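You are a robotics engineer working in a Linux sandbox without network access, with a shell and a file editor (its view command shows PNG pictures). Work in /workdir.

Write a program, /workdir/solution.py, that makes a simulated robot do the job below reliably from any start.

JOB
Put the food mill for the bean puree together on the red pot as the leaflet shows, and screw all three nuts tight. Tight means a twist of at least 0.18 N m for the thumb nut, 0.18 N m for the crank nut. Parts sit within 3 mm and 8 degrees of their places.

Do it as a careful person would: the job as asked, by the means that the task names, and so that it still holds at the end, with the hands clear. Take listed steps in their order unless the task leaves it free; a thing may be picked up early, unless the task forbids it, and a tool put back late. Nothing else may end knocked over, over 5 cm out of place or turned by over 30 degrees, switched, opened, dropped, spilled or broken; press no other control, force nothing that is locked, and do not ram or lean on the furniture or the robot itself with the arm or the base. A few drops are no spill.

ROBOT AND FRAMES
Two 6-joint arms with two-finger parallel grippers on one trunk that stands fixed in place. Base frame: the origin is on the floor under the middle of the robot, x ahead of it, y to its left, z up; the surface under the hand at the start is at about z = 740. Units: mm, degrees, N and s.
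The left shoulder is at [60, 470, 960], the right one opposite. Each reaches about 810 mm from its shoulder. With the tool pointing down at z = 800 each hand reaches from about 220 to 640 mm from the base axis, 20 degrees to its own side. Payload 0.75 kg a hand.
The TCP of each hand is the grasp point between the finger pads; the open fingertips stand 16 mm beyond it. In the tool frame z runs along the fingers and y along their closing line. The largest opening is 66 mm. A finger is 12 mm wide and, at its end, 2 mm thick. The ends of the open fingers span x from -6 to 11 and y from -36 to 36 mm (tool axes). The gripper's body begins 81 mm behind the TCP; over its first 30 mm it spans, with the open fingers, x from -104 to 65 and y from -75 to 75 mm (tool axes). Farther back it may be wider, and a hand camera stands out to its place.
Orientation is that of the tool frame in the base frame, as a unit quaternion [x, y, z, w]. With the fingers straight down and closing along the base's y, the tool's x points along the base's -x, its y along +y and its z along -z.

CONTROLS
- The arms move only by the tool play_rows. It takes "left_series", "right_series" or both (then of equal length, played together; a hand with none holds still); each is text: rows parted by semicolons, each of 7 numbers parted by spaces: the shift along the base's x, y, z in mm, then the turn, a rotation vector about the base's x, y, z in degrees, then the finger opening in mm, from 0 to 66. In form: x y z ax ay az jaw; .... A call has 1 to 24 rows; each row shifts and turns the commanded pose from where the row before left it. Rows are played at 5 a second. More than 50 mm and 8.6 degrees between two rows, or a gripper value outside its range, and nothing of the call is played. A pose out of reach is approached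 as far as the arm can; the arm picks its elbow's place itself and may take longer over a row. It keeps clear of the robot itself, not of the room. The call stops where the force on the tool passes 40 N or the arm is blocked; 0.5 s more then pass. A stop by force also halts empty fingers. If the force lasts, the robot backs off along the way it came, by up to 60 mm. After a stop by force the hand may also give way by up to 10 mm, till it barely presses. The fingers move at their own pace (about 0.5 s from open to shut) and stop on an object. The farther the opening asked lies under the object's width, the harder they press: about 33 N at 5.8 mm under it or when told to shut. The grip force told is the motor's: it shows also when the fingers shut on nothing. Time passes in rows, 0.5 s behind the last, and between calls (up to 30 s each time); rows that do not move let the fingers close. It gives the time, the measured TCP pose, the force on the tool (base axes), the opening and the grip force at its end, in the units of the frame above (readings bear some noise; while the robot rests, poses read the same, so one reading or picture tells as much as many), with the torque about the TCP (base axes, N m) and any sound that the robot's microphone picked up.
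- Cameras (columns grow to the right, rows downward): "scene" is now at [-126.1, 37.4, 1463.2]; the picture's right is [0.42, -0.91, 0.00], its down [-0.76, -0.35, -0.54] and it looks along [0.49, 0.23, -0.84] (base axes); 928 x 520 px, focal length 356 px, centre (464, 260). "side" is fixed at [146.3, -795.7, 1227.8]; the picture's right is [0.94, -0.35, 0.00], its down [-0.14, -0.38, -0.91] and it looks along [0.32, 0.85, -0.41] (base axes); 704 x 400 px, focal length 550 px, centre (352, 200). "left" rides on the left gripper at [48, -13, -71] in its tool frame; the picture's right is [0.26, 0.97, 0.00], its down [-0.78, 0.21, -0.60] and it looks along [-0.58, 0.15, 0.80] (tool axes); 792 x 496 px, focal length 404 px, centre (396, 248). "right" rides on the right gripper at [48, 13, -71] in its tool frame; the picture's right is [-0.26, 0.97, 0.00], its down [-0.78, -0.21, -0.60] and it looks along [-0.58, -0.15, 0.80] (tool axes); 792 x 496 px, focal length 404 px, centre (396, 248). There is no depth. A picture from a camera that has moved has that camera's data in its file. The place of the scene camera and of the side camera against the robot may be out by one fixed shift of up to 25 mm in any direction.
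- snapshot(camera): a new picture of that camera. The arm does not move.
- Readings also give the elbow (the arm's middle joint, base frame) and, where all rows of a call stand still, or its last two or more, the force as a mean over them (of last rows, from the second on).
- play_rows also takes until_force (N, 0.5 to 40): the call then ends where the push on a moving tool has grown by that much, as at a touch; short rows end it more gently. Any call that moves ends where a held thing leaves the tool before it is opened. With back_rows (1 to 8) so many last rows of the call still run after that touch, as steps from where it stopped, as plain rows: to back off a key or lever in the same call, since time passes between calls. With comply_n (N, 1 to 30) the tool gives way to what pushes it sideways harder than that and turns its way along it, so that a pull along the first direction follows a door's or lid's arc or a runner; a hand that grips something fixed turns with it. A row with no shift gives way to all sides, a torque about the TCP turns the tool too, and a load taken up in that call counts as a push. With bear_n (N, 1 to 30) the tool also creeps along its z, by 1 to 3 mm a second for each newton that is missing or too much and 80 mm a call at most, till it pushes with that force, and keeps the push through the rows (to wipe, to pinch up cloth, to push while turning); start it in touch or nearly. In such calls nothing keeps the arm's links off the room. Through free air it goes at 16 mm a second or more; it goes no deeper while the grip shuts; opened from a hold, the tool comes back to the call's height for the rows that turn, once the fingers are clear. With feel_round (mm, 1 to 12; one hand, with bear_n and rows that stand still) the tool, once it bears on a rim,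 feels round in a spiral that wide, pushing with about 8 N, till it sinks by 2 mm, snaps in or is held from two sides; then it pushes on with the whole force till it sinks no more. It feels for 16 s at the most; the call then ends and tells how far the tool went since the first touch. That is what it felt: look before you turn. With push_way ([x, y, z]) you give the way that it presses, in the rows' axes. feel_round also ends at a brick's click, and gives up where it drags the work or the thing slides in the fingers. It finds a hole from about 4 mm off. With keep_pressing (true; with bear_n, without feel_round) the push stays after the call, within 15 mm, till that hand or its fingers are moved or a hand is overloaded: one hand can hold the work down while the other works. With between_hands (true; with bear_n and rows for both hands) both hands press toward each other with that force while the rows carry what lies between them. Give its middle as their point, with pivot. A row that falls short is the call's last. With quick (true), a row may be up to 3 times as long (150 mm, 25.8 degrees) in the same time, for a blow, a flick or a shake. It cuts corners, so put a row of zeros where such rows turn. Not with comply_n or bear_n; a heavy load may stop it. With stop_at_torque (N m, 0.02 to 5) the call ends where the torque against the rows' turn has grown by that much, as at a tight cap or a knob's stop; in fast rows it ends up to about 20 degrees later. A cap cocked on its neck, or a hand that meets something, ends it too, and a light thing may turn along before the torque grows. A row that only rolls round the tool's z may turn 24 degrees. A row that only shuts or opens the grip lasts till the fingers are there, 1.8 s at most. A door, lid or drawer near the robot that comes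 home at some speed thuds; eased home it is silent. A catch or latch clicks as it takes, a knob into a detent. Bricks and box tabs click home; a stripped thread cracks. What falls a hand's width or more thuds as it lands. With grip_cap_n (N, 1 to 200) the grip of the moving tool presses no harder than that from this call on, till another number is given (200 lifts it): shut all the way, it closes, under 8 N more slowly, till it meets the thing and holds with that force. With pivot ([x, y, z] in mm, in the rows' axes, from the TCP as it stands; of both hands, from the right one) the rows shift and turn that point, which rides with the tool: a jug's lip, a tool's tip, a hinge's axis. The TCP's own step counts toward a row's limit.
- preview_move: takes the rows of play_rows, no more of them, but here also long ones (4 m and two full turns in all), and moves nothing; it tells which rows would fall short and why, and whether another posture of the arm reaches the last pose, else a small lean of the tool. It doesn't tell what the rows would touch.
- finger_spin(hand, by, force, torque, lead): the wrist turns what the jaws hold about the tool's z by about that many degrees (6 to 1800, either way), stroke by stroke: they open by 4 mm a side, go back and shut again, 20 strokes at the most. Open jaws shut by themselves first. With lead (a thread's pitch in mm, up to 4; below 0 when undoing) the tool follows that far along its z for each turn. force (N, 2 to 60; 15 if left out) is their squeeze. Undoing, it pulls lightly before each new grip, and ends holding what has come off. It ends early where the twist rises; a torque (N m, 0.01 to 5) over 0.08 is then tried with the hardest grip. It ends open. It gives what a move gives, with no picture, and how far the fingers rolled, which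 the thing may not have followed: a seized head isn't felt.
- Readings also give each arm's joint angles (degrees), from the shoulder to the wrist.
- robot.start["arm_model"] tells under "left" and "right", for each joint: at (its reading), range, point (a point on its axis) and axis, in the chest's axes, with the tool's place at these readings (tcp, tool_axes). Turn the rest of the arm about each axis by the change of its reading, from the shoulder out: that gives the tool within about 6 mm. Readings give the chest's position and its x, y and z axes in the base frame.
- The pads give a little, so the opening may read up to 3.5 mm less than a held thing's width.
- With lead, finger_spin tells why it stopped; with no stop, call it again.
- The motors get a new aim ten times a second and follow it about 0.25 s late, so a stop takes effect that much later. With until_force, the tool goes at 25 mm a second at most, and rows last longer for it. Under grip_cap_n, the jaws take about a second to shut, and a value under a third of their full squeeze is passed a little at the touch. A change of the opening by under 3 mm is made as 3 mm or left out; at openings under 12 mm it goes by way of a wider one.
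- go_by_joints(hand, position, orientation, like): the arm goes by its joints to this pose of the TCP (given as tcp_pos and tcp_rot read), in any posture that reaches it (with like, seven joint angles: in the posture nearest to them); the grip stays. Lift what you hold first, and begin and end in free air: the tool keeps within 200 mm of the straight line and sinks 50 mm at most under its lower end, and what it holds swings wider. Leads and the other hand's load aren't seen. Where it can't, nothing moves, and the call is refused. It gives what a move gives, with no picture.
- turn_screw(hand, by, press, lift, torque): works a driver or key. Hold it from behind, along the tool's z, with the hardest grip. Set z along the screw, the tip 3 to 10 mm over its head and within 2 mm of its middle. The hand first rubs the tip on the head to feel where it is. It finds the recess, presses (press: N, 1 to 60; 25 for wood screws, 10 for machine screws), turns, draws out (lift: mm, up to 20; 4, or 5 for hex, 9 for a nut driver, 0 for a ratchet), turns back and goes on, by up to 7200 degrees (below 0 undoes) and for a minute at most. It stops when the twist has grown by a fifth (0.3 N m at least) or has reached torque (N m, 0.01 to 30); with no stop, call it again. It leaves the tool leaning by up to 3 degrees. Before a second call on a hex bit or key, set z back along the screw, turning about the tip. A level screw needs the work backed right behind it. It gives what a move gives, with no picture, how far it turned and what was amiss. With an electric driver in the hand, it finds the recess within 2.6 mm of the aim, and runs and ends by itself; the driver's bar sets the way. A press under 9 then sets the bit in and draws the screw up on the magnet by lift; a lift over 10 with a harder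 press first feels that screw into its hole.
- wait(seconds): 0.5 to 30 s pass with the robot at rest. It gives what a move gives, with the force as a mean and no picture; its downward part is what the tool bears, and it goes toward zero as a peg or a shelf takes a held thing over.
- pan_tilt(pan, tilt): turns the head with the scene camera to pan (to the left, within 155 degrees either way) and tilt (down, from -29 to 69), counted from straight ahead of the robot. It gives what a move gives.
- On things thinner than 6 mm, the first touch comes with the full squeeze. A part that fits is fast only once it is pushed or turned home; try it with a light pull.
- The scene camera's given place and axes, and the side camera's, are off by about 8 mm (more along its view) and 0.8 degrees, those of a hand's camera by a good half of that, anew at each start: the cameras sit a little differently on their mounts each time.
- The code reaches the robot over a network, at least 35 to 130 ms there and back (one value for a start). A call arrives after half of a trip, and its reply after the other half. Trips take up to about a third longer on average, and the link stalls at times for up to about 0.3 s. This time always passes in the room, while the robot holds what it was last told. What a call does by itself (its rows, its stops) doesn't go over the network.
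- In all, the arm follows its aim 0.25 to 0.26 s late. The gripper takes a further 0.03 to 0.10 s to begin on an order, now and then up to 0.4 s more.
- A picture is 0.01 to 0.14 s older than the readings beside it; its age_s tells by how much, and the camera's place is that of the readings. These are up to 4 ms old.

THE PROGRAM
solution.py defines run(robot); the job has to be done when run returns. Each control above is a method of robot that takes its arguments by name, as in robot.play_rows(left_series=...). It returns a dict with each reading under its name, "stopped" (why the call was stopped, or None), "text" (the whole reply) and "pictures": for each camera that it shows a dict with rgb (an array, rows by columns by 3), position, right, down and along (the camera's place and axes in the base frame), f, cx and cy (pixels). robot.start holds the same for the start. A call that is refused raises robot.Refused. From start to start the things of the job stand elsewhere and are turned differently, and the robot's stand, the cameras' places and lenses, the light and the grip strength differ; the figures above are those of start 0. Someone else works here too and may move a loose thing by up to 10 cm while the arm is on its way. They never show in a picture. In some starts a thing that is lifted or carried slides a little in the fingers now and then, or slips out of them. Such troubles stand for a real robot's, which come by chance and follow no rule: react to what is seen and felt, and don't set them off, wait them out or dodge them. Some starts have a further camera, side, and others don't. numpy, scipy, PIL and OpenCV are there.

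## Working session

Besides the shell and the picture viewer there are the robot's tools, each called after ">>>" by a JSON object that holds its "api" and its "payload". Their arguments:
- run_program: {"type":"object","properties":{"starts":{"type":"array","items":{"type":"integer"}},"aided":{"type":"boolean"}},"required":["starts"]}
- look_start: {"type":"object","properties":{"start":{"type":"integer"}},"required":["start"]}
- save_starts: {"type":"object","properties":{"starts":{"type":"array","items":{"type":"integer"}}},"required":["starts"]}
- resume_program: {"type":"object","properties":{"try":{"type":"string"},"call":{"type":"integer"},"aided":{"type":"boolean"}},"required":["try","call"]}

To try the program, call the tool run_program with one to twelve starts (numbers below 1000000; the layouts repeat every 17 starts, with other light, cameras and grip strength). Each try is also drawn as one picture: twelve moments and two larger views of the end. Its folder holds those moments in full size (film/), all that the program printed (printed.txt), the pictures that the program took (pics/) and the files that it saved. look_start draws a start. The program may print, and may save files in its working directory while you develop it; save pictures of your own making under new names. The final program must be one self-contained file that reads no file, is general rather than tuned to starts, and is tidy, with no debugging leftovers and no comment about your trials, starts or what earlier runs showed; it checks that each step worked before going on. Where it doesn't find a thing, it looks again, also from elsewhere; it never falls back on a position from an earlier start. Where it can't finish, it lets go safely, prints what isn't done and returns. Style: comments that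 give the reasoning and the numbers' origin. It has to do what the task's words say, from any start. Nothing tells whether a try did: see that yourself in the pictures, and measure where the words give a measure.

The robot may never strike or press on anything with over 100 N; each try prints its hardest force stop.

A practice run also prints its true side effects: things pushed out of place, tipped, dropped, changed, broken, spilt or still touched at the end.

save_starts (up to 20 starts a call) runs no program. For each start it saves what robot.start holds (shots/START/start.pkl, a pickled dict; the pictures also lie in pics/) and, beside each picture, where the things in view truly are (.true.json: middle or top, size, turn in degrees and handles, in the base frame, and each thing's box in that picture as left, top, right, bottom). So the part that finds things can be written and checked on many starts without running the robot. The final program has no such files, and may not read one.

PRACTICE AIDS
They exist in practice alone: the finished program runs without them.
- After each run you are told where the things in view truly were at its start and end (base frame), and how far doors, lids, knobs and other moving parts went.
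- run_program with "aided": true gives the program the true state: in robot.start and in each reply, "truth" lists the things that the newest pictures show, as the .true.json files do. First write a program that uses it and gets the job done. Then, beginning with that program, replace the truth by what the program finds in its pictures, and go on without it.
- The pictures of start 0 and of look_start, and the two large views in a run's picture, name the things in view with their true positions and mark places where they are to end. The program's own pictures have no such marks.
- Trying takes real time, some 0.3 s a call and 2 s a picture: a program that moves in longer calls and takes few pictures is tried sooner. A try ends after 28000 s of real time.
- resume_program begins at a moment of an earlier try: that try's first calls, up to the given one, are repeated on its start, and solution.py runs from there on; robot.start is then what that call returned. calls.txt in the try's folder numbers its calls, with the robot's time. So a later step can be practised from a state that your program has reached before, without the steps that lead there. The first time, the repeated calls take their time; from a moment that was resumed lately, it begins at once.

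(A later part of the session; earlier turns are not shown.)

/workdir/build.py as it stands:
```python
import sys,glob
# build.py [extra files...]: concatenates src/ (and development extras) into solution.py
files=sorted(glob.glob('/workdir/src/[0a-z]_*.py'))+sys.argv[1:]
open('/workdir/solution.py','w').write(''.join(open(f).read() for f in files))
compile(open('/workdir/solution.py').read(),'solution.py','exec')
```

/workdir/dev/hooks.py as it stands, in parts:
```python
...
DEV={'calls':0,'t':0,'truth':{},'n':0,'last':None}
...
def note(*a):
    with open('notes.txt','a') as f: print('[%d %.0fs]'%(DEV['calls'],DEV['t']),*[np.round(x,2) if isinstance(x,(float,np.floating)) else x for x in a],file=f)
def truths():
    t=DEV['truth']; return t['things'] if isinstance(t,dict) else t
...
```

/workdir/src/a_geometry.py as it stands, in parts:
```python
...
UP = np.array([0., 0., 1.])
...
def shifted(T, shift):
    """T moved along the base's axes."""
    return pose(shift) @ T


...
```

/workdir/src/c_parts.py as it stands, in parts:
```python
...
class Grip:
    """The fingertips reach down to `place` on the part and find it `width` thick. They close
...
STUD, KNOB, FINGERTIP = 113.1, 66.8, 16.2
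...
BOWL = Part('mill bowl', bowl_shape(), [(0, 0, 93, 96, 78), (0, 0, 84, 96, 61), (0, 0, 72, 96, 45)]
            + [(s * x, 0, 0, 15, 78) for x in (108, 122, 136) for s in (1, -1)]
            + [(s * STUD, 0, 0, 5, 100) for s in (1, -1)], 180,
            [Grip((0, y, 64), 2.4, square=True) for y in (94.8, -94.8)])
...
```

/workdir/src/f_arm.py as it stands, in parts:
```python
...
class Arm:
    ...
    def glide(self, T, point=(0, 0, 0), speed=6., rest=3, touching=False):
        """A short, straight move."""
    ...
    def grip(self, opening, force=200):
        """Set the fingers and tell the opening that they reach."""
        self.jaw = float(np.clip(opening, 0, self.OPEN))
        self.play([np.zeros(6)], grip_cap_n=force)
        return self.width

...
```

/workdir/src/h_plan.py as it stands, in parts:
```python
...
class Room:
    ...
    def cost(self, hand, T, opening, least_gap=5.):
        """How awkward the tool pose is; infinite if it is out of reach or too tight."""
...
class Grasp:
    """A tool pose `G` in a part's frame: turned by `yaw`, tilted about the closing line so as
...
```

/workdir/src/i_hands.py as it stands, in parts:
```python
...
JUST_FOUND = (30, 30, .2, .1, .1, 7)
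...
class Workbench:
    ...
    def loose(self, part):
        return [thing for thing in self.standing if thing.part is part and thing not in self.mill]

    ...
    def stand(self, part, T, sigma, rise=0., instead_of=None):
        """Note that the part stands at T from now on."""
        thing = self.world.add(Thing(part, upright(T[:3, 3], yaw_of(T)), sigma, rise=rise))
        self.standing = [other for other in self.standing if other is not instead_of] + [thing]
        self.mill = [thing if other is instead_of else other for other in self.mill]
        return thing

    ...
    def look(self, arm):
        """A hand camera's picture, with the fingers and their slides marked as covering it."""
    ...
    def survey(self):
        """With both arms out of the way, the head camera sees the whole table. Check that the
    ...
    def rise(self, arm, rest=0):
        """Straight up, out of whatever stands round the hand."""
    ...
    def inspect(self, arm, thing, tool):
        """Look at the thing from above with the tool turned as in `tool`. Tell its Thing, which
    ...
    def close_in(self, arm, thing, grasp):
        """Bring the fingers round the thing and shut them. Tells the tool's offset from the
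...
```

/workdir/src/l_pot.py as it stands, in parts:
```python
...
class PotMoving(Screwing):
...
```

```bash
cd /workdir; cat runs/020_start3/notes.txt | cut -c1-230
```

```text
[5 13s] found pot worth 0.28 [547.26 188.29 739.95] 93.6 None
[5 13s] found leaflet worth 0.28 [802.15 100.34 740.42] -92.13 None
[5 13s] found mill bowl worth 0.35 [569.35 496.57 740.47] 83.21 None
[5 13s] found paddle worth 0.34 [579.81 -41.09 740.39] -125.36 None
[5 13s] found sieve disc worth 0.49 [ 607.69 -221.35  740.39] 0.02 None
[5 13s] found bridge bar worth 0.65 [362.07 460.2  740.47] 87.53 None
[5 13s] found crank worth 0.42 [344.35 197.62 740.53] -108.62 None
[5 13s] found crank nut worth 0.41 [465.19 -58.98 740.54] 0.0 None
[5 13s] found thumb nut worth 0.61 [382.99 -70.6  740.55] 0.0 None
[5 13s] found thumb nut worth 0.59 [ 436.98 -222.42  740.54] 0.0 None
[5 13s] found spacer bush worth 0.5 [ 362.22 -218.88  740.54] -0.0 None
[5 13s] missing []
[7 38s] site pot at [519.75 184.37] 95.0
[7 38s] site [472. 192.] 65.0 crank 16.89
[15 54s] gripped pot 5.3 [0.15 0.   0.17]
[17 62s] dragged [ 2.73 -3.9   3.15 -0.99 -0.52  1.48]
[18 64s] dragged [ 2.65 -3.71  3.15 -1.1  -0.56  1.23]
[23 72s] site pot at [482.67 194.16] 73.62
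[23 72s] site [482.67 194.16] 73.62 crank 21.73
[23 72s] === checkpoint pot call 23 cpu 25
[25 78s] plan mill bowl ('left', 180, 0, 0, False)
[35 95s] gripped mill bowl 2.8 [0.21 0.   2.41]
[37 98s]   in hand [-1.22 -0.48 -0.78 -3.93  0.55  2.1 ]
[40 104s]   in hand [-0.04  0.03 -0.09 -0.12  0.08  0.06]
[40 104s] seen ['pot']
[42 107s]   in hand [-0.05 -0.02  0.05 -0.09  0.07  0.04]
[42 107s] seen ['pot']
[46 114s]   in hand [ 0.08  0.   -0.2  -0.06 -0.09 -0.07]
[46 114s] seen ['pot']
[46 114s] lined up [ 0.25 -0.08 19.44 -0.31 -0.03  0.11]
[47 116s] pushed to 5 [-1.54  0.42  3.62  0.06  0.05  0.02]
[48 118s] pushed to -3.0 [-0.93  1.24 -1.81  0.33 -0.18 -0.11]
[49 118s]   in hand [-0.07  0.06  0.12  0.48  0.19  0.05]
[49 118s] inserted [-1.1   0.66 -0.93 -0.15  0.03 -0.08]
[54 126s] seen ['pot', 'mill bowl']
[54 126s] placed mill bowl [-1.88  0.78 -0.91 -0.23 -0.3  -0.03]
[54 126s] === checkpoint bowl call 54 cpu 28
[58 138s] plan sieve disc ('right', 30, 20, 0, array([324.,  10.]))
[66 151s] gripped sieve disc 10.9 [-1.19  0.   -1.34]
[68 154s]   in hand [-0.07  0.03  0.17 -0.16  0.04  0.12]
[71 161s]   in hand [-0.04 -0.03 -0.   -0.03 -0.02  0.02]
[73 166s] set down 1.43
[80 185s] plan sieve disc ('left', 255, 0, 0, False)
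[89 199s] gripped sieve disc 10.9 [ 0.61 -0.    1.34]
[91 202s]   in hand [ 0.03  0.09  0.09 -0.08  0.02 -0.01]
[93 206s]   in hand [ 0.02  0.07 -0.01  0.12  0.04 -0.01]
[93 206s] seen []
[95 210s]   in hand [ 0.02  0.02 -0.03  0.12  0.01  0.  ]
[95 210s] seen ['mill bowl']
[97 214s]   in hand [ 0.01  0.   -0.04 -0.04 -0.1  -0.  ]
[97 214s] seen []
[100 219s] lined up [-0.11  1.94 11.43  0.54  0.19  0.29]
[101 222s] pushed to -3.0 [-1.27 -2.81  1.14 -0.17  0.38  0.23]
[102 222s]   in hand [-0.09  0.06  0.    0.19  0.5  -0.  ]
[102 222s] inserted [-1.28 -2.9   1.13 -0.7   0.33  0.23]
[106 228s] seen ['mill bowl', 'sieve disc']
[106 228s] placed sieve disc [-0.44 -0.16  0.88 -0.05 -0.08  0.24]
[106 228s] === checkpoint disc call 106 cpu 31
[110 240s] plan paddle ('right', 165, 28, 0, array([338.,  24.]))
[120 259s] gripped paddle 12.3 [-4.48 -0.   -1.16]
[122 262s]   in hand [-1.07 -0.1   0.11  0.01 -0.59  0.19]
[125 269s]   in hand [ 0.32 -0.04 -0.27  0.01 -0.17  0.1 ]
[127 273s] set down 1.28
[134 292s] plan paddle ('left', 60, 0, 0, False)
[143 308s] gripped paddle 12.3 [-0.23  0.    2.56]
[145 311s]   in hand [ 0.04  0.08 -0.11  0.12 -0.7   0.62]
[147 315s]   in hand [-0.02  0.01  0.04 -0.02 -0.07 -0.39]
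[147 315s] seen ['mill bowl']
[149 318s]   in hand [-0.07  0.03  0.07  0.05  0.01 -0.24]
[149 318s] seen ['mill bowl']
[152 324s]   in hand [-0.05 -0.04  0.1  -0.02  0.15  0.52]
[152 324s] seen []
[153 326s] lined up [-0.05  0.27 19.51  0.04 -0.2   0.26]
[154 328s] pushed to 8.8 [-1.17  1.06  9.94  0.31  0.02 -0.08]
[155 331s] pushed to -3.0 [-0.53  1.22 -0.57  0.42 -0.08 -0.13]
[156 331s]   in hand [ 0.15 -0.05  0.11 -0.49 -1.1   0.49]
[156 331s] inserted [-0.62  0.04 -0.42 -0.78  0.04  0.35]
[160 337s] seen ['pot', 'mill bowl', 'paddle']
[160 337s] placed paddle [-0.32  0.45 -0.39 -0.06 -0.06  0.21]
[160 337s] === checkpoint paddle call 160 cpu 40
[163 347s] plan spacer bush ('right', 45, 0, 0, array([296.,  10.]))
[171 360s] gripped spacer bush 22.1 [ 0.49  0.   -0.03]
[173 363s]   in hand [-0.46  0.08  1.06 -0.05 -0.38 -0.01]
[176 370s]   in hand [-0.1  -0.04  0.21 -0.01  0.1   0.  ]
[178 374s] set down 0.74
[185 393s] plan spacer bush ('left', 270, 0, 0, False)
[193 406s] gripped spacer bush 22.4 [-0.4  -0.   -1.47]
[195 409s]   in hand [ 0.17 -0.13  0.73 -0.29 -0.07 -0.01]
[197 413s]   in hand [-0.11  0.07  0.24 -0.43  0.38  0.01]
[197 413s] seen ['mill bowl', 'paddle']
[199 415s]   in hand [-0.03 -0.01  0.03  0.22  0.08  0.  ]
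[199 415s] seen ['mill bowl', 'paddle']
[201 418s]   in hand [ 0.02  0.02 -0.04 -0.11 -0.08  0.  ]
[201 418s] seen ['mill bowl', 'paddle']
[204 424s] lined up [-0.78  0.03 62.26  0.09  0.19  0.06]
[205 426s] pushed to 54 [ 0.3  -4.54 60.56 -1.15 -0.05 -0.15]
[206 430s] pushed to 54 [-0.65 -5.43 61.42 -1.55  0.07 -0.04]
[207 434s] pushed to 54 [-1.88 -4.86 60.68 -1.18  0.05 -0.16]
[209 435s]   in hand [ 0.65 -0.07 -0.12 -0.23 -2.83 -0.01]
[209 435s] seen ['mill bowl', 'paddle']
[211 439s] lined up [ 0.42  0.43 65.23 -0.44  0.16  0.09]
[212 442s] pushed to 54 [-0.17  0.27 54.5  -0.15  0.35  0.02]
[213 444s] pushed to 46 [ 0.78  0.45 45.34  0.38  0.13  0.07]
[214 450s] pushed to -3.0 [ 1.08 -1.1  -0.15 -0.24  0.07  0.29]
[215 450s]   in hand [ 0.42  0.06 -0.46  0.4  -1.14 -0.04]
[215 450s] inserted [ 1.28 -0.82 -0.57  0.9  -0.34  0.29]
[219 455s] seen ['mill bowl', 'paddle', 'spacer bush']
[219 455s] placed spacer bush [ 0.07 -0.59 -0.56  0.12 -0.16  0.07]
[219 455s] === checkpoint bush call 219 cpu 44
[221 460s] plan bridge bar ('left', 180, 0, 0, False)
[229 473s] gripped bridge bar 25.5 [ 0.   -0.   -0.23]
[231 476s]   in hand [ 0.23 -0.13 -0.35 -0.03  0.04  0.27]
[233 481s]   in hand [ 0.05 -0.04 -0.41 -0.09  0.17 -0.  ]
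[233 481s] seen ['mill bowl', 'paddle']
[235 484s]   in hand [-0.26 -0.   -0.12 -0.05  0.11  0.  ]
[235 484s] seen ['mill bowl', 'paddle']
[238 488s]   in hand [-0.02 -0.01 -0.01  0.01  0.01  0.  ]
[238 488s] seen ['mill bowl', 'paddle']
[238 488s] lined up [-0.11  0.47 28.3   0.06 -0.17 -0.02]
[239 491s] pushed to 15.7 [ 0.98 -0.43 14.94 -0.24 -0.41  0.07]
[240 493s] pushed to 3.6 [ 0.56 -0.02  3.93 -0.44 -0.3  -0.02]
[241 495s] pushed to -3.0 [ 0.13 -1.73 -0.2  -0.79 -0.19 -0.24]
[242 495s]   in hand [-0.4   0.    0.   -0.01  0.79 -0.06]
[242 495s] inserted [ 0.26 -1.72 -0.22 -0.77  0.6  -0.31]
[246 501s] seen ['pot', 'mill bowl', 'paddle', 'bridge bar']
[246 501s] placed bridge bar [-0.19 -1.16 -0.12 -0.06  0.35  0.12]
[246 501s] === checkpoint bar call 246 cpu 46
[248 509s] plan thumb nut ('left', 300, 20, 0, array([590., 444.]))
[258 526s] gripped thumb nut 24.4 [ 0.43 -0.    3.12]
[260 530s]   in hand [ 1.03 -0.04 -0.31 -0.26 -1.73  0.19]
[264 539s]   in hand [-0.08  0.1  -0.49  0.33  1.76 -0.28]
[266 544s] set down -0.54
[270 550s] plan thumb nut ('left', 300, 0, 0, False)
[279 565s] gripped thumb nut 24.4 [ 0.05 -0.   -0.31]
[281 568s]   in hand [-0.59  0.1  -0.02  0.11 -0.49 -0.02]
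[283 573s]   in hand [ 0.15  0.07 -0.06  0.05  0.3  -0.01]
[283 573s] seen ['mill bowl', 'paddle', 'bridge bar']
[285 576s]   in hand [-0.05 -0.04  0.11 -0.   -0.14  0.01]
[285 576s] seen ['mill bowl', 'paddle', 'bridge bar']
[287 578s]   in hand [-0.03  0.01  0.08  0.04 -0.08 -0.  ]
[287 578s] seen ['mill bowl', 'paddle', 'bridge bar']
[289 582s] lined up [ 0.38 -0.35 14.89  0.19 -0.13 -0.4 ]
[290 584s] pushed to 4.0 [ 0.86  0.13  6.29  0.2  -0.11 -0.11]
[291 584s]   in hand [-0.2   0.05 -0.08 -0.    0.02 -0.01]
[291 584s] inserted [ 0.72  0.28  6.21  0.19 -0.12 -0.11]
[292 588s] stroke 0.25 0.05 None
[298 597s] regrip: nut up 6.62 [512.13 300.48] err [ 0.51 -0.21 -2.16  0.37 -0.19] w 24.9 drag 0.01
[300 606s] stroke 1.17 0.07 None
[305 614s] regrip: nut up 4.5 [513.01 300.47] err [-0.23  0.39 -0.44  0.38 -0.09] w 24.6 drag 0.05
[307 624s] stroke 2.09 0.06 None
[312 632s] regrip: nut up 4.8 [512.1  301.52] err [ 0.25  0.34  2.48 -0.13 -0.17] w 24.6 drag 0.04
[314 639s] stroke 3.01 0.12 None
[319 647s] regrip: nut up 1.26 [510.53 304.26] err [ 0.1   0.2   0.29  0.04 -0.09] w 24.9 drag 0.04
[321 659s] stroke 3.93 0.12 None
[325 665s] regrip: nut up 2.05 [509.73 305.45] err [-0.46 -0.08  1.19  0.2   0.09] w 24.9 drag 0.03
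[327 676s] stroke 4.84 0.08 None
[331 682s] regrip: nut up 1.3 [509.55 305.07] err [-0.11  0.16  2.18  0.03 -0.1 ] w 24.4 drag 0.04
[333 693s] stroke 5.76 0.05 None
[338 701s] regrip: nut up 0.91 [510.2  304.97] err [ 0.33 -0.27  0.1  -0.08 -0.06] w 24.1 drag 0.0
[339 706s] stroke 6.08 -0.23 eft hand): the torque grew by the amount asked; th
[343 710s] regrip: nut up 0.79 [510.48 305.09] err [ 0.07 -1.19 -1.04 -0.24 -0.45] w 24.1 drag 0.07
[347 714s] tighten 0.04 [0.   0.13 0.21 0.25 0.31]
[351 720s] seen ['mill bowl', 'paddle', 'bridge bar', 'thumb nut']
[351 720s] === checkpoint t1 call 351 cpu 55
[355 732s] plan thumb nut ('right', 30, 0, 0, array([296.,  10.]))
[363 744s] gripped thumb nut 23.8 [0.11 0.   0.06]
[365 748s]   in hand [-0.24  0.01  0.26 -0.21 -0.56 -0.01]
[368 755s]   in hand [ 0.02 -0.02 -0.06 -0.05  0.55  0.01]
[370 760s] set down 0.28
[377 778s] plan thumb nut ('left', 225, 0, 0, False)
[387 794s] gripped thumb nut 24.9 [ 1.03 -0.    1.75]
[389 797s]   in hand [ 0.24  0.12 -0.24 -0.03  0.38 -0.06]
[392 804s]   in hand [-0.04 -0.01 -0.02  0.07  0.52  0.01]
[392 804s] seen ['mill bowl', 'paddle', 'bridge bar', 'thumb nut']
[394 807s]   in hand [-0.09  0.    0.08  0.12  0.18  0.01]
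[394 807s] seen ['mill bowl', 'paddle', 'bridge bar', 'thumb nut']
[396 810s]   in hand [-0.07  0.02  0.    0.07  0.34 -0.  ]
[396 810s] seen ['mill bowl', 'paddle', 'bridge bar', 'thumb nut']
[396 810s] lined up [ 0.12  0.26 18.58 -0.24  0.23  0.14]
[397 813s] pushed to 4.0 [-0.24  0.99  9.51  0.46  0.35 -0.44]
[398 816s] pushed to 4.0 [-0.51  1.42  7.04  0.36  0.21 -0.34]
[399 816s]   in hand [0.19 0.01 0.01 0.08 0.54 0.  ]
[399 816s] inserted [-0.76  1.15  7.05 -0.08  0.54 -0.34]
[401 824s] stroke 0.79 0.09 None
[407 832s] regrip: nut up 6.52 [452.34  86.01] err [-0.31  0.17 -2.47  0.32  0.02] w 25.2 drag 0.05
[409 844s] stroke 1.72 0.04 None
[415 853s] regrip: nut up 5.57 [451.62  85.01] err [ 1.35 -0.67  1.54  0.17 -0.7 ] w 24.1 drag 0.04
[417 862s] stroke 2.63 0.1 None
[422 870s] regrip: nut up 4.66 [450.73  85.7 ] err [ 0.02 -1.21  0.72 -0.12 -0.28] w 24.1 drag 0.04
[424 881s] stroke 3.55 0.09 None
[428 888s] regrip: nut up 3.41 [450.1   86.04] err [ 0.45 -1.34  2.03 -0.11 -0.28] w 24.4 drag 0.04
[430 900s] stroke 4.47 0.08 None
[436 909s] regrip: nut up 2.77 [449.75  85.85] err [-0.12  0.68  0.12  0.05 -0.24] w 24.6 drag 0.05
[438 920s] stroke 5.39 0.1 None
[442 926s] regrip: nut up 1.81 [449.53  86.32] err [-0.05 -0.74  1.52 -0.17 -0.39] w 24.9 drag 0.03
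[443 936s] stroke 6.03 -0.22 eft hand): the torque grew by the amount asked; th
[447 939s] regrip: nut up 1.52 [448.35  87.13] err [-0.78  0.28  1.26 -0.16 -0.13] w 24.9 drag 0.06
[459 950s] tighten 0.04 [0.   0.18 0.23 0.28 0.2  0.12 0.17 0.24 0.24 0.23 0.27 0.28 0.33]
[463 956s] seen ['mill bowl', 'paddle', 'bridge bar', 'thumb nut']
[463 956s] === checkpoint t2 call 463 cpu 61
[466 964s] plan crank ('left', 180, 0, -8, False)
[474 978s] gripped crank 23.5 [-0.54 -0.   -0.08]
[476 981s]   in hand [ 0.05  0.47 -1.83  0.78 -1.64 -0.18]
[478 985s]   in hand [-0.47  0.21 -1.14  0.67  1.32 -0.77]
[478 985s] seen ['mill bowl', 'bridge bar']
[480 987s]   in hand [ 0.54 -0.22 -0.58  0.24  0.33  0.65]
[480 987s] seen ['mill bowl', 'bridge bar']
[483 992s]   in hand [ 0.19 -0.04 -0.45 -0.09  0.18 -0.18]
[483 992s] seen ['mill bowl', 'paddle', 'bridge bar']
[483 992s] lined up [ 0.34  0.06 18.61 -0.19 -0.21 -0.39]
[484 995s] pushed to 8.5 [-1.42  0.22  9.58  0.18  0.12  0.01]
[485 997s] pushed to -3.0 [-0.33  0.64  0.82  0.48 -0.23  0.07]
[486 997s]   in hand [-1.11 -0.09  0.35 -0.1   3.64  0.44]
[486 997s] inserted [-0.57  0.32  2.81  0.55  3.4   0.62]
[491 1005s] seen ['pot', 'mill bowl', 'paddle', 'bridge bar', 'crank']
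[491 1005s] placed crank [1.73 0.06 2.74 0.2  0.57 0.71]
[491 1005s] === checkpoint crank call 491 cpu 65
[491 1005s] fork 14.73 [466.34 120.82 893.89] [ 0.23  0.91 -0.34]
[491 1005s] rolls 71.03 (-166.0, -0.9730067091782644)
[493 1023s] plan crank nut ('left', 330, 28, 0, array([380., 332.]))
[502 1046s] gripped crank nut 26.9 [0.57 0.   0.62]
[504 1049s]   in hand [-0.48 -0.02  0.05  0.09  1.3  -0.09]
[508 1060s]   in hand [-0.16  0.07 -0.05  0.13  0.11 -0.15]
[510 1065s] set down -0.05
[515 1078s] plan crank nut ('left', 195, 0, 0, False)
[524 1093s] gripped crank nut 26.0 [ 0.45 -0.    1.02]
[526 1096s]   in hand [-0.26 -0.03 -0.13  0.02  0.26  0.01]
[528 1100s]   in hand [-0.12  0.08 -0.01 -0.02 -0.22 -0.03]
[528 1100s] seen ['mill bowl', 'paddle', 'bridge bar', 'crank']
[530 1103s]   in hand [ 0.03 -0.05 -0.07  0.02  0.8   0.01]
[530 1103s] seen ['mill bowl', 'paddle', 'bridge bar', 'crank']
[533 1107s]   in hand [-0.01  0.01  0.01  0.02  0.27 -0.  ]
[533 1107s] seen ['mill bowl', 'paddle', 'bridge bar', 'crank']
[535 1111s] lined up [-0.37  0.23 15.39  0.04  0.16  0.  ]
[536 1114s] pushed to 6.2 [ 0.41  1.04  6.93 -0.04 -0.04  0.2 ]
[537 1114s]   in hand [-0.03 -0.04 -0.09 -0.07  0.5   0.01]
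[537 1114s] inserted [ 0.27  0.98  6.85 -0.11  0.46  0.21]
[541 1125s] knob [ 3.5   3.76 -3.35  0.04  0.   -0.2 ]
[543 1129s] knob [-3.54  0.31 -1.28  0.47  0.    0.19]
[546 1136s] stroke 0.3 0.11 None
[551 1142s] regrip: nut up 7.02 [485.7  193.23] err [ 0.02  0.27 -2.17  0.18 -0.19] w 27.2 drag 0.02
[552 1148s] stroke 0.76 0.1 None
[558 1156s] regrip: nut up 5.96 [486.2  192.32] err [-1.65  0.58 -1.48  0.08  0.29] w 26.3 drag 0.18
[559 1160s] stroke 1.21 0.09 None
[563 1165s] regrip: nut up 6.14 [483.3  194.37] err [-0.37  1.79 -0.92  0.36  0.31] w 27.2 drag 0.04
[564 1169s] stroke 1.67 0.06 None
[570 1176s] regrip: nut up 5.21 [483.19 195.57] err [-2.28  2.58 -5.02  0.42  1.04] w 26.3 drag 0.05
[571 1181s] stroke 2.09 -0.1 eft hand): the torque grew by the amount asked; th
[577 1188s] regrip: nut up 5.39 [485.33 193.31] err [-0.04 -0.6  -0.23 -0.27  0.46] w 26.0 drag 0.07
[593 1201s] tighten 0.05 [0.   0.04 0.04 0.01 0.02 0.02 0.01 0.   0.01 0.04 0.05 0.05 0.04 0.04 0.05 0.05 0.03]
[598 1208s] regrip: nut up 5.0 [485.57 192.62] err [-0.33  0.37 -0.74 -0.22  0.44] w 26.9 drag 0.09
[599 1214s] stroke 2.55 0.12 None
[605 1221s] regrip: nut up 2.96 [481.74 195.22] err [ 0.63 -0.1  -0.03  0.44  0.17] w 26.0 drag 0.04
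[606 1226s] stroke 3.01 0.07 None
[610 1231s] regrip: nut up 3.78 [483.19 193.79] err [ 0.36  0.03 -0.55  0.34 -0.05] w 26.9 drag 0.05
[611 1237s] stroke 3.47 0.09 None
[615 1242s] regrip: nut up 3.33 [482.64 194.14] err [ 0.58 -0.12 -2.13  0.39  0.06] w 25.8 drag 0.06
[616 1248s] stroke 3.93 0.12 None
[620 1253s] regrip: nut up 2.72 [482.45 194.74] err [-0.06 -0.32 -1.78  0.55  0.47] w 26.9 drag 0.06
[621 1258s] stroke 4.38 0.1 None
[626 1264s] regrip: nut up 2.28 [481.88 194.02] err [ 0.55 -0.09  0.44 -0.   -0.27] w 26.0 drag 0.02
[627 1271s] stroke 4.84 0.07 None
[631 1276s] regrip: nut up 2.42 [482.91 193.35] err [-1.36  0.63  1.34 -0.17 -0.34] w 26.9 drag 0.04
[632 1282s] stroke 5.3 0.12 None
[637 1288s] regrip: nut up 1.69 [483.55 193.25] err [-1.01  0.53 -0.47  0.11 -0.32] w 26.3 drag 0.07
[638 1294s] stroke 5.75 0.09 None
[642 1299s] regrip: nut up 0.4 [482.4 193.6] err [ 0.31 -0.76 -0.29  0.15  0.14] w 26.6 drag 0.05
[643 1303s] stroke 6.0 -0.07 ft hand): the torque grew by the amount asked; the
[647 1307s] regrip: nut up 0.76 [481.56 193.42] err [ 1.56 -0.74 -0.42  0.19 -0.03] w 26.0 drag 0.08
[662 1320s] tighten 0.05 [0.   0.01 0.04 0.15 0.18 0.2  0.15 0.16 0.18 0.23 0.16 0.22 0.25 0.23 0.27 0.3 ]
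[671 1339s] seen ['mill bowl', 'paddle', 'bridge bar', 'thumb nut', 'crank nut']
[671 1339s] end cpu 93
```

```bash
cd /workdir; for s in 9 10 13; do echo "== $s"; tail -32 runs/020_start$s/notes.txt | cut -c1-200; tail -8 runs/020_start$s/fits.txt; done
```

```text
== 9
[5 12s] found pot worth 0.22 [459.14 253.8  740.47] 99.35 None
[5 12s] found leaflet worth 0.17 [742.09 324.14 740.34] -83.52 None
[5 12s] found mill bowl worth 0.25 [486.66 581.86 740.24] 83.34 None
[5 12s] found paddle worth 0.33 [ 265.11 -238.1   740.21] -140.13 None
[5 12s] found sieve disc worth 0.42 [ 465.36 -138.71  740.26] -0.01 None
[5 12s] found bridge bar worth 0.47 [274.72 549.58 740.23] 99.72 None
[5 12s] found crank worth 0.13 [654.05 -45.27 740.24] 177.58 None
[5 12s] found crank nut worth 0.25 [280.17 -63.36 740.24] -0.0 None
[5 12s] found thumb nut worth 0.66 [279.5   68.32 740.21] -0.0 None
[5 12s] found thumb nut worth 0.61 [289.89   3.17 740.22] -0.0 None
[5 12s] missing ['spacer bush']
[7 37s] === checkpoint pot call 7 cpu 22
[9 43s] plan mill bowl ('left', 0, 0, 0, False)
[18 57s] gripped mill bowl 11.1 [-0.14 -0.    2.74]
[22 63s] plan mill bowl ('left', 0, 0, 0, False)
[28 74s] plan mill bowl ('left', 0, 0, 0, False)
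[34 85s] plan mill bowl ('left', 0, 0, 0, False)
[40 96s] plan mill bowl ('left', 0, 0, 0, False)
[46 106s] plan mill bowl ('left', 0, 0, 0, False)
[52 117s] plan mill bowl ('left', 0, 0, 0, False)
[58 127s] plan mill bowl ('left', 0, 0, 0, False)
[62 134s] end cpu 34
46 left mill bowl  OK sup 0.81 shown 0.93 [-0.15 -0.03 -0.15  0.04 -0.06  0.03]
49 left mill bowl  -- sup 0.25 shown 0.49 [-0.03 -0.17 -0.05 -0.02  0.01 -0.  ]
52 left mill bowl  OK sup 0.78 shown 0.93 [-0.5  -0.15 -0.46  0.05  0.    0.1 ]
52 left bridge bar  OK sup 0.97 shown 0.65 [-0.35 -0.03 -0.18 -0.01  0.04  0.01]
55 left mill bowl  -- sup 0.26 shown 0.48 [ 0.03 -0.25 -0.03 -0.03 -0.   -0.  ]
58 left mill bowl  OK sup 0.79 shown 0.93 [ 0.25 -0.    0.2   0.08 -0.14  0.03]
58 left bridge bar  OK sup 0.97 shown 0.65 [ 0.22  0.17  0.2   0.03 -0.02  0.  ]
61 left mill bowl  -- sup 0.23 shown 0.49 [-0.03 -0.12 -0.03 -0.01  0.01 -0.  ]
== 10
[5 13s] found pot worth 0.25 [469.6  139.64 740.09] -87.58 None
[5 13s] found leaflet worth 0.36 [788.42 108.18 740.12] -94.38 None
[5 13s] found mill bowl worth 0.34 [520.87 459.31 740.06] 77.03 None
[5 13s] found paddle worth 0.29 [585.13 -99.2  740.06] 111.26 None
[5 13s] found sieve disc worth 0.49 [ 504.01 -249.68  740.12] -0.02 None
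[5 13s] found bridge bar worth 0.65 [324.4  394.33 740.07] 80.64 None
[5 13s] found crank worth 0.41 [ 376.5  -143.99  740.08] -137.28 None
[5 13s] found crank nut worth 0.43 [400.69 -28.35 740.13] 0.0 None
[5 13s] found thumb nut worth 0.56 [296.73  25.57 740.1 ] 0.0 None
[5 13s] found thumb nut worth 0.53 [ 401.31 -337.31  740.05] -0.02 None
[5 13s] found spacer bush worth 0.14 [281.84  24.67 740.08] -0.0 None
[5 13s] missing []
[7 40s] site pot at [472.64 139.78] -87.77
[7 40s] site [412. 192.] -87.77 bridge bar 16.13
[15 57s] gripped pot 4.7 [-0.15  0.    1.36]
[16 61s] dragged [ 1.99 -4.76  1.92 -0.76 -0.83  0.6 ]
[17 63s] dragged [ 1.81 -4.24  1.91 -0.81 -0.98  0.5 ]
[22 72s] site pot at [413.59 187.69] -87.54
[22 72s] site [413.59 187.69] -87.54 bridge bar 20.49
[22 72s] === checkpoint pot call 22 cpu 28
[24 78s] plan mill bowl ('left', 0, 0, 0, False)
[33 93s] gripped mill bowl 3.0 [-0.18  0.   -0.06]
[35 96s] end cpu 29
13 left pot  OK sup 0.64 shown 0.21 [ 0.09  0.17 -0.5  -0.01  0.09 -0.01]
22 left pot  OK sup 0.70 shown 0.79 [-1.09 -1.89 -0.11  0.16  0.23 -0.31]
24 left mill bowl  OK sup 0.72 shown 0.90 [ 3.03 -5.17 -0.16 -0.12 -0.06  0.44]
24 left bridge bar  -- sup 0.97 shown 0.49 [-2.28 -0.3   0.13  0.02  0.02  0.22]
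27 left mill bowl  OK sup 0.65 shown 0.18 [ 2.61 -4.01  0.4  -0.11 -0.04  0.07]
31 left mill bowl  OK sup 0.47 shown 0.21 [ 0.04 -0.35  0.01 -0.07 -0.02 -0.  ]
35 left mill bowl held -- sup 0.15 shown 0.27 [-0.73  0.55 -1.23  0.63  0.13 -0.63]
35 left mill bowl held -- sup 0.19 shown 0.26 [-5.28  2.04 -3.7   1.52  0.97 -3.3 ]
== 13
[5 12s] found pot worth 0.19 [568.87 221.97 740.23] 89.99 None
[5 12s] found leaflet worth 0.23 [871.82 112.38 740.38] -93.67 None
[5 12s] found mill bowl worth 0.28 [613.44 520.91 740.49] 89.86 None
[5 12s] found paddle worth 0.25 [595.91  14.2  740.55] 39.05 None
[5 12s] found sieve disc worth 0.36 [ 599.89 -161.77  740.62] 0.02 None
[5 12s] found bridge bar worth 0.44 [376.28 558.2  740.67] 80.06 None
[5 12s] found crank worth 0.38 [392.98  99.24 740.71] 165.92 None
[5 12s] found crank nut worth 0.35 [ 461.98 -159.36  740.69] -0.0 None
[5 12s] found thumb nut worth 0.52 [380.15 174.86 740.76] -0.0 None
[5 12s] found thumb nut worth 0.51 [ 358.46 -210.67  740.78] -0.0 None
[5 12s] found spacer bush worth 0.3 [347.18 -45.04 740.84] 0.0 None
[5 12s] missing []
[7 38s] site pot at [538.66 229.41] 91.39
[7 38s] site [496. 192.] 61.39 paddle 24.36
[17 57s] gripped pot 4.6 [2.65 0.   2.91]
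[19 66s] dragged [13.93 10.26  5.02 -0.83 -1.13  2.62]
[20 68s] dragged [13.41 10.33  4.7  -0.91 -1.23  2.71]
[25 75s] site pot at [505.5  207.87] 65.73
[25 75s] site [505.5  207.87] 65.73 paddle 32.1
[25 75s] === checkpoint pot call 25 cpu 27
[27 82s] plan mill bowl ('left', 180, 0, 0, False)
[34 96s] found mill bowl worth 0.26 [555.16 522.7  746.27] 91.69 [563.7  518.76 746.42]
[34 96s] plan mill bowl ('left', 180, 0, 0, False)
[42 110s] gripped mill bowl 2.2 [0.05 0.   0.34]
[43 112s] STOPPED stopped in row 9 (left hand): the held thing left the tool; the commanded pose is now the measured one
[43 112s] end cpu 29
13 left pot  OK sup 0.62 shown 0.33 [-0.27  0.46 -0.86 -0.2   0.07  0.01]
25 left pot  OK sup 0.76 shown 0.90 [ 0.69  3.85  1.02 -0.07 -0.1   1.47]
25 left crank  -- sup 0.96 shown 0.42 [-2.31  0.01  0.12  0.03 -0.02  0.95]
27 left mill bowl  OK sup 0.78 shown 0.97 [-9.8  11.45 -0.35  0.23 -0.17  1.5 ]
31 left mill bowl  -- sup 0.21 shown 0.43 [-0.08  0.32 -0.21  0.07 -0.02 -0.03]
34 left mill bowl  OK sup 0.73 shown 0.88 [-0.    0.   -2.01  0.23 -0.39  0.  ]
37 left mill bowl  OK sup 0.75 shown 0.43 [-2.32 -2.7  -1.28  0.33  0.22 -0.02]
40 left mill bowl  OK sup 0.80 shown 0.25 [-0.53 -0.48 -0.4  -0.03  0.06 -0.  ]
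```

```bash
cd /workdir; cat dev/fs.py dev/mont.py; head -22 runs/020_start9/fits.txt | tail -12; ls runs/020_start9 runs/020_start10 runs/020_start13 | grep -v "^$" | tr '\n' ' '; echo; grep bowl runs/020_start13/truth.txt | uniq -f1 | tail -8; grep bowl runs/020_start10/truth.txt | uniq -f1| tail -5;  grep bowl runs/020_start9/truth.txt | uniq -f1| head -8
```

```text
import sys,cv2,numpy as np,glob
# fs.py run call call ... -> /tmp/fs.png
run=glob.glob('/workdir/runs/%03d_*'%int(sys.argv[1].split(':')[0]))
if ':' in sys.argv[1]: run=[r for r in run if r.endswith('start'+sys.argv[1].split(':')[1])]
run=run[0]; ims=[]
for a in sys.argv[2:]:
    c=a.split('@'); im=cv2.imread(run+'/fit_%04d.jpg'%int(c[0]))
    if len(c)>1: x,y,w=map(int,c[1].split(',')); im=im[y:y+int(w*.626),x:x+w]
    ims.append(im)
cols=1 if len(ims)==1 else 2 if len(ims)<=4 else 3; w={1:1300,2:790,3:560}[cols]; h=int(w*.626)
W=np.zeros((h*((len(ims)+cols-1)//cols),w*cols,3),np.uint8)
for k,im in enumerate(ims):
    im=cv2.resize(im,(w,h),interpolation=cv2.INTER_AREA); cv2.putText(im,sys.argv[2+k].split('@')[0],(w-60,20),0,.6,(0,0,255),2); W[k//cols*h:k//cols*h+h,k%cols*w:k%cols*w+w]=im
cv2.imwrite('/tmp/fs.png',W)
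import sys
from PIL import Image, ImageDraw
# usage: mont.py out cols scale rot files...
out,cols,sc,rot=sys.argv[1],int(sys.argv[2]),float(sys.argv[3]),int(sys.argv[4])
ims=[]
for f in sys.argv[5:]:
    im=Image.open(f).convert('RGB')
    if rot: im=im.rotate(rot,expand=True)
    im=im.resize((int(im.width*sc),int(im.height*sc)),Image.LANCZOS)
    ImageDraw.Draw(im).text((3,3),f.split('/')[-1],fill=(255,0,255)); ims.append(im)
w=max(i.width for i in ims);h=max(i.height for i in ims)
W=Image.new('RGB',(w*cols,h*((len(ims)+cols-1)//cols)))
for i,im in enumerate(ims): W.paste(im,((i%cols)*w,(i//cols)*h))
W.save(out)
7 left pot  OK sup 0.67 shown 0.85 [ 3.05  0.11  2.1  -0.66  0.53  0.93]
7 left thumb nut  -- sup 0.90 shown 0.47 [ 4.29 -0.16 -1.61  0.19 -0.2   0.53]
9 left mill bowl  OK sup 0.80 shown 0.93 [-8.31  5.15 -0.98  0.17 -0.14  1.2 ]
9 left bridge bar  OK sup 0.98 shown 0.71 [ 4.38 -2.97  0.01  0.02  0.02 -0.78]
12 left mill bowl  OK sup 0.76 shown 0.50 [ 0.8   1.67 -1.46  0.02 -0.09  0.04]
15 left mill bowl  OK sup 0.82 shown 0.29 [ 0.29 -0.27 -0.07  0.   -0.02 -0.01]
22 left mill bowl  OK sup 0.79 shown 0.92 [-2.19 -4.23 -0.15  0.01 -0.08  1.34]
22 left bridge bar  OK sup 0.97 shown 0.67 [-0.44 -0.05  0.03  0.02  0.01  0.07]
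25 left mill bowl  -- sup 0.34 shown 0.48 [-0.14 -0.06 -0.13 -0.01  0.04  0.01]
28 left mill bowl  OK sup 0.78 shown 0.92 [-1.59 -4.16  0.03  0.07 -0.14  1.68]
28 left bridge bar  OK sup 0.97 shown 0.66 [ 0.11 -0.31 -0.03 -0.01 -0.01  0.03]
31 left mill bowl  -- sup 0.31 shown 0.49 [-0.05 -0.3  -0.18 -0.03  0.04 -0.04]
runs/020_start10: calls.txt ck_pot.pkl film film.png fit_0005.jpg fit_0007.jpg fit_0010.jpg fit_0013.jpg fit_0022.jpg fit_0024.jpg fit_0027.jpg fit_0031.jpg fit_0035.jpg fits.txt notes.txt pics printed.txt solution.py truth.txt runs/020_start13: calls.txt ck_pot.pkl film film.png fit_0005.jpg fit_0007.jpg fit_0010.jpg fit_0013.jpg fit_0025.jpg fit_0027.jpg fit_0031.jpg fit_0034.jpg fit_0037.jpg fit_0040.jpg fits.txt notes.txt pics printed.txt solution.py truth.txt runs/020_start9: calls.txt ck_pot.pkl film film.png fit_0005.jpg fit_0007.jpg fit_0009.jpg fit_0012.jpg fit_0015.jpg fit_0022.jpg fit_0025.jpg fit_0028.jpg fit_0031.jpg fit_0034.jpg fit_0037.jpg fit_0040.jpg fit_0043.jpg fit_0046.jpg fit_0049.jpg fit_0052.jpg fit_0055.jpg fit_0058.jpg fit_0061.jpg fits.txt notes.txt pics printed.txt solution.py truth.txt 
1 mill bowl [569.0, 507.0, 790.0] yaw 92.0 tilt 0 [740.0, 840.0]
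42 mill bowl [567.0, 518.0, 790.0] yaw 99.0 tilt 0 [740.0, 840.0]
43 mill bowl [511.0, 512.0, 790.0] yaw 93.0 tilt 0 [740.0, 840.0]
1 mill bowl [527.0, 467.0, 790.0] yaw 77.0 tilt 0 [740.0, 840.0]
33 mill bowl [526.0, 465.0, 790.0] yaw 76.0 tilt 0 [740.0, 840.0]
34 mill bowl [519.0, 467.0, 898.0] yaw 76.0 tilt 10 [832.0, 965.0]
1 mill bowl [479.0, 578.0, 790.0] yaw -96.0 tilt 0 [740.0, 840.0]
18 mill bowl [483.0, 575.0, 790.0] yaw -94.0 tilt 0 [740.0, 840.0]
```

```bash
cd /workdir; python dev/mont.py /tmp/m.png 2 0.5 0 runs/020_start9/fit_0015.jpg runs/020_start9/fit_0025.jpg runs/020_start10/fit_0031.jpg runs/020_start10/fit_0035.jpg runs/020_start13/fit_0031.jpg runs/020_start13/fit_0040.jpg; cat runs/020_start9/calls.txt | sed -n 10,24p | cut -c1-250; grep -n "bowl" runs/020_start13/truth.txt | head -0; cat runs/020_start13/printed.txt | tail
```

```text
10 46.8 s play_rows
11 48.4 s play_rows
12 48.5 s snapshot
13 50.6 s play_rows
14 52.6 s play_rows
15 52.7 s snapshot
16 54.8 s play_rows
17 56.4 s play_rows
18 57.4 s play_rows
19 58.4 s play_rows
20 60.1 s play_rows
21 63.4 s play_rows
22 63.4 s snapshot
23 67.7 s play_rows
24 69.3 s play_rows
    arm.follow([self.world.joints_for(arm.hand, self.within_reach(
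    ~~~~~~~~~~^^^^^^^^^^^^^^^^^^^^^^^^^^^^^^^^^^^^^^^^^^^^^^^^^^^^
        arm, shifted(start, UP * step))) for step in steps], rest)
        ^^^^^^^^^^^^^^^^^^^^^^^^^^^^^^^^^^^^^^^^^^^^^^^^^^^^^^^^^^
  File "solution.py", line 867, in follow
    self.play(steps + [np.zeros(6)] * rest)
    ~~~~~~~~~^^^^^^^^^^^^^^^^^^^^^^^^^^^^^^
  File "solution.py", line 846, in play
    raise Trouble('the %s arm was stopped: %s' % (self.hand, reply['stopped']))
<run_path>.Trouble: the left arm was stopped: stopped in row 9 (left hand): the held thing left the tool; the commanded pose is now the measured one
```

View /tmp/m.png

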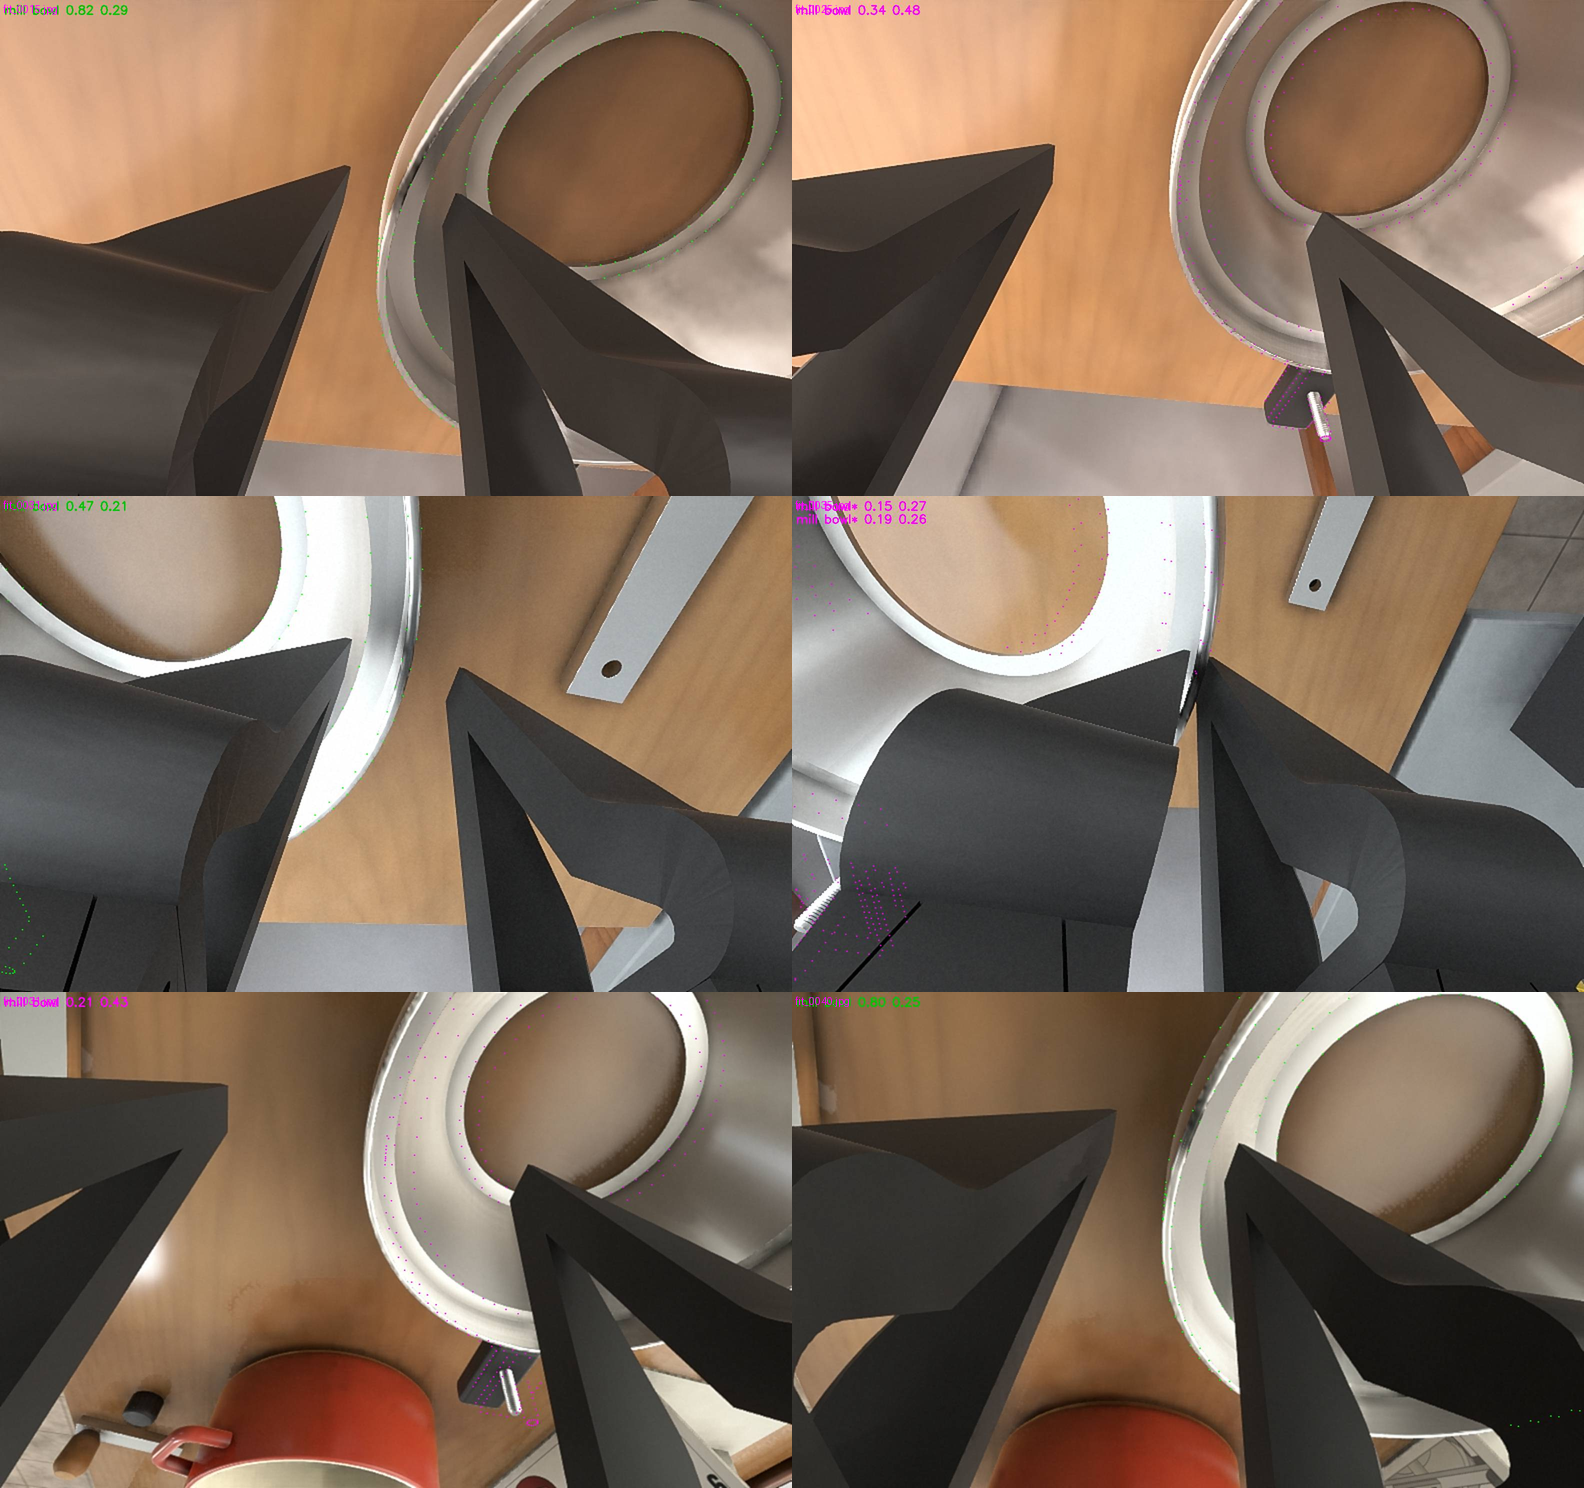

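```bash
cd /workdir; cat > dev/t3.py <<'EOF'

def tr(name):
    t=[t for t in truths() if t['name']==name]
    return t and (t[0]['centre'],t[0]['yaw'],t[0]['tilt'],t[0]['foot_top_z'])
def main(robot):
    job=PotMoving(robot)
    job.survey()
    arm=job.left
    variants=[('stud',lambda s:Grip((s*STUD,0,79),6.2,square=True),(90,270)),
              ('rim61',lambda s:Grip((0,s*94.8,61.5),2.4,square=True),(0,180)),
              ('stud',lambda s:Grip((s*STUD,0,79),6.2,square=True),(90,270)),
              ('rim64',lambda s:Grip((0,s*94.8,64),2.4,square=True),(0,180))]
    for name,mk,yaws in variants:
        bowl=job.loose(BOWL)[0]
        bowl=job.stand(BOWL,bowl.T,(8,8,.2,.1,.1,7) if bowl.fits and name!='stud' else JUST_FOUND,instead_of=bowl)
        room=job.room(bowl)
        def best():
            c=[Grasp(mk(s),y) for s in (1,-1) for y in yaws]
            g=min(c,key=lambda g:room.cost('left',bowl.T@g.G,g.grip.opening))
            if name=='rim61': g.grip.opening=13
            return g
        bowl=job.inspect(arm,bowl,bowl.T@best().G)
        g=best(); note('---',name,g.grip.place,g.yaw,room.cost('left',bowl.T@g.G,g.grip.opening),'before',tr('mill bowl'))
        off=job.close_in(arm,bowl,g)
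        note('force',DEV['last']['left_grip_force'],tr('mill bowl'))
        if off is None: job.rise(arm); continue
        T0=arm.tool
        try:
            arm.glide(shifted(T0,UP*20),speed=4.); arm.look(); note('up20',arm.width,tr('mill bowl'),DEV['last']['left_wrist_force'],DEV['last']['left_ft_torque'])
            arm.glide(shifted(T0,UP*45),speed=10.); arm.look(); note('up45',arm.width,tr('mill bowl'))
            for k in range(2):
                arm.glide(shifted(T0,(-15,0,110)),speed=24.); arm.glide(shifted(T0,UP*45),speed=24.); arm.look(); note('shake',arm.width,tr('mill bowl'))
            robot.wait(seconds=10); arm.look(); note('wait',arm.width,tr('mill bowl'))
            arm.glide(shifted(T0,UP*-1),speed=4.,touching=True)
        except Trouble as e: note('TROUBLE',e)
        arm.grip(24); job.rise(arm); arm.jaw=66
EOF
python build.py dev/hooks.py dev/t3.py
```

```text
(no output)
```

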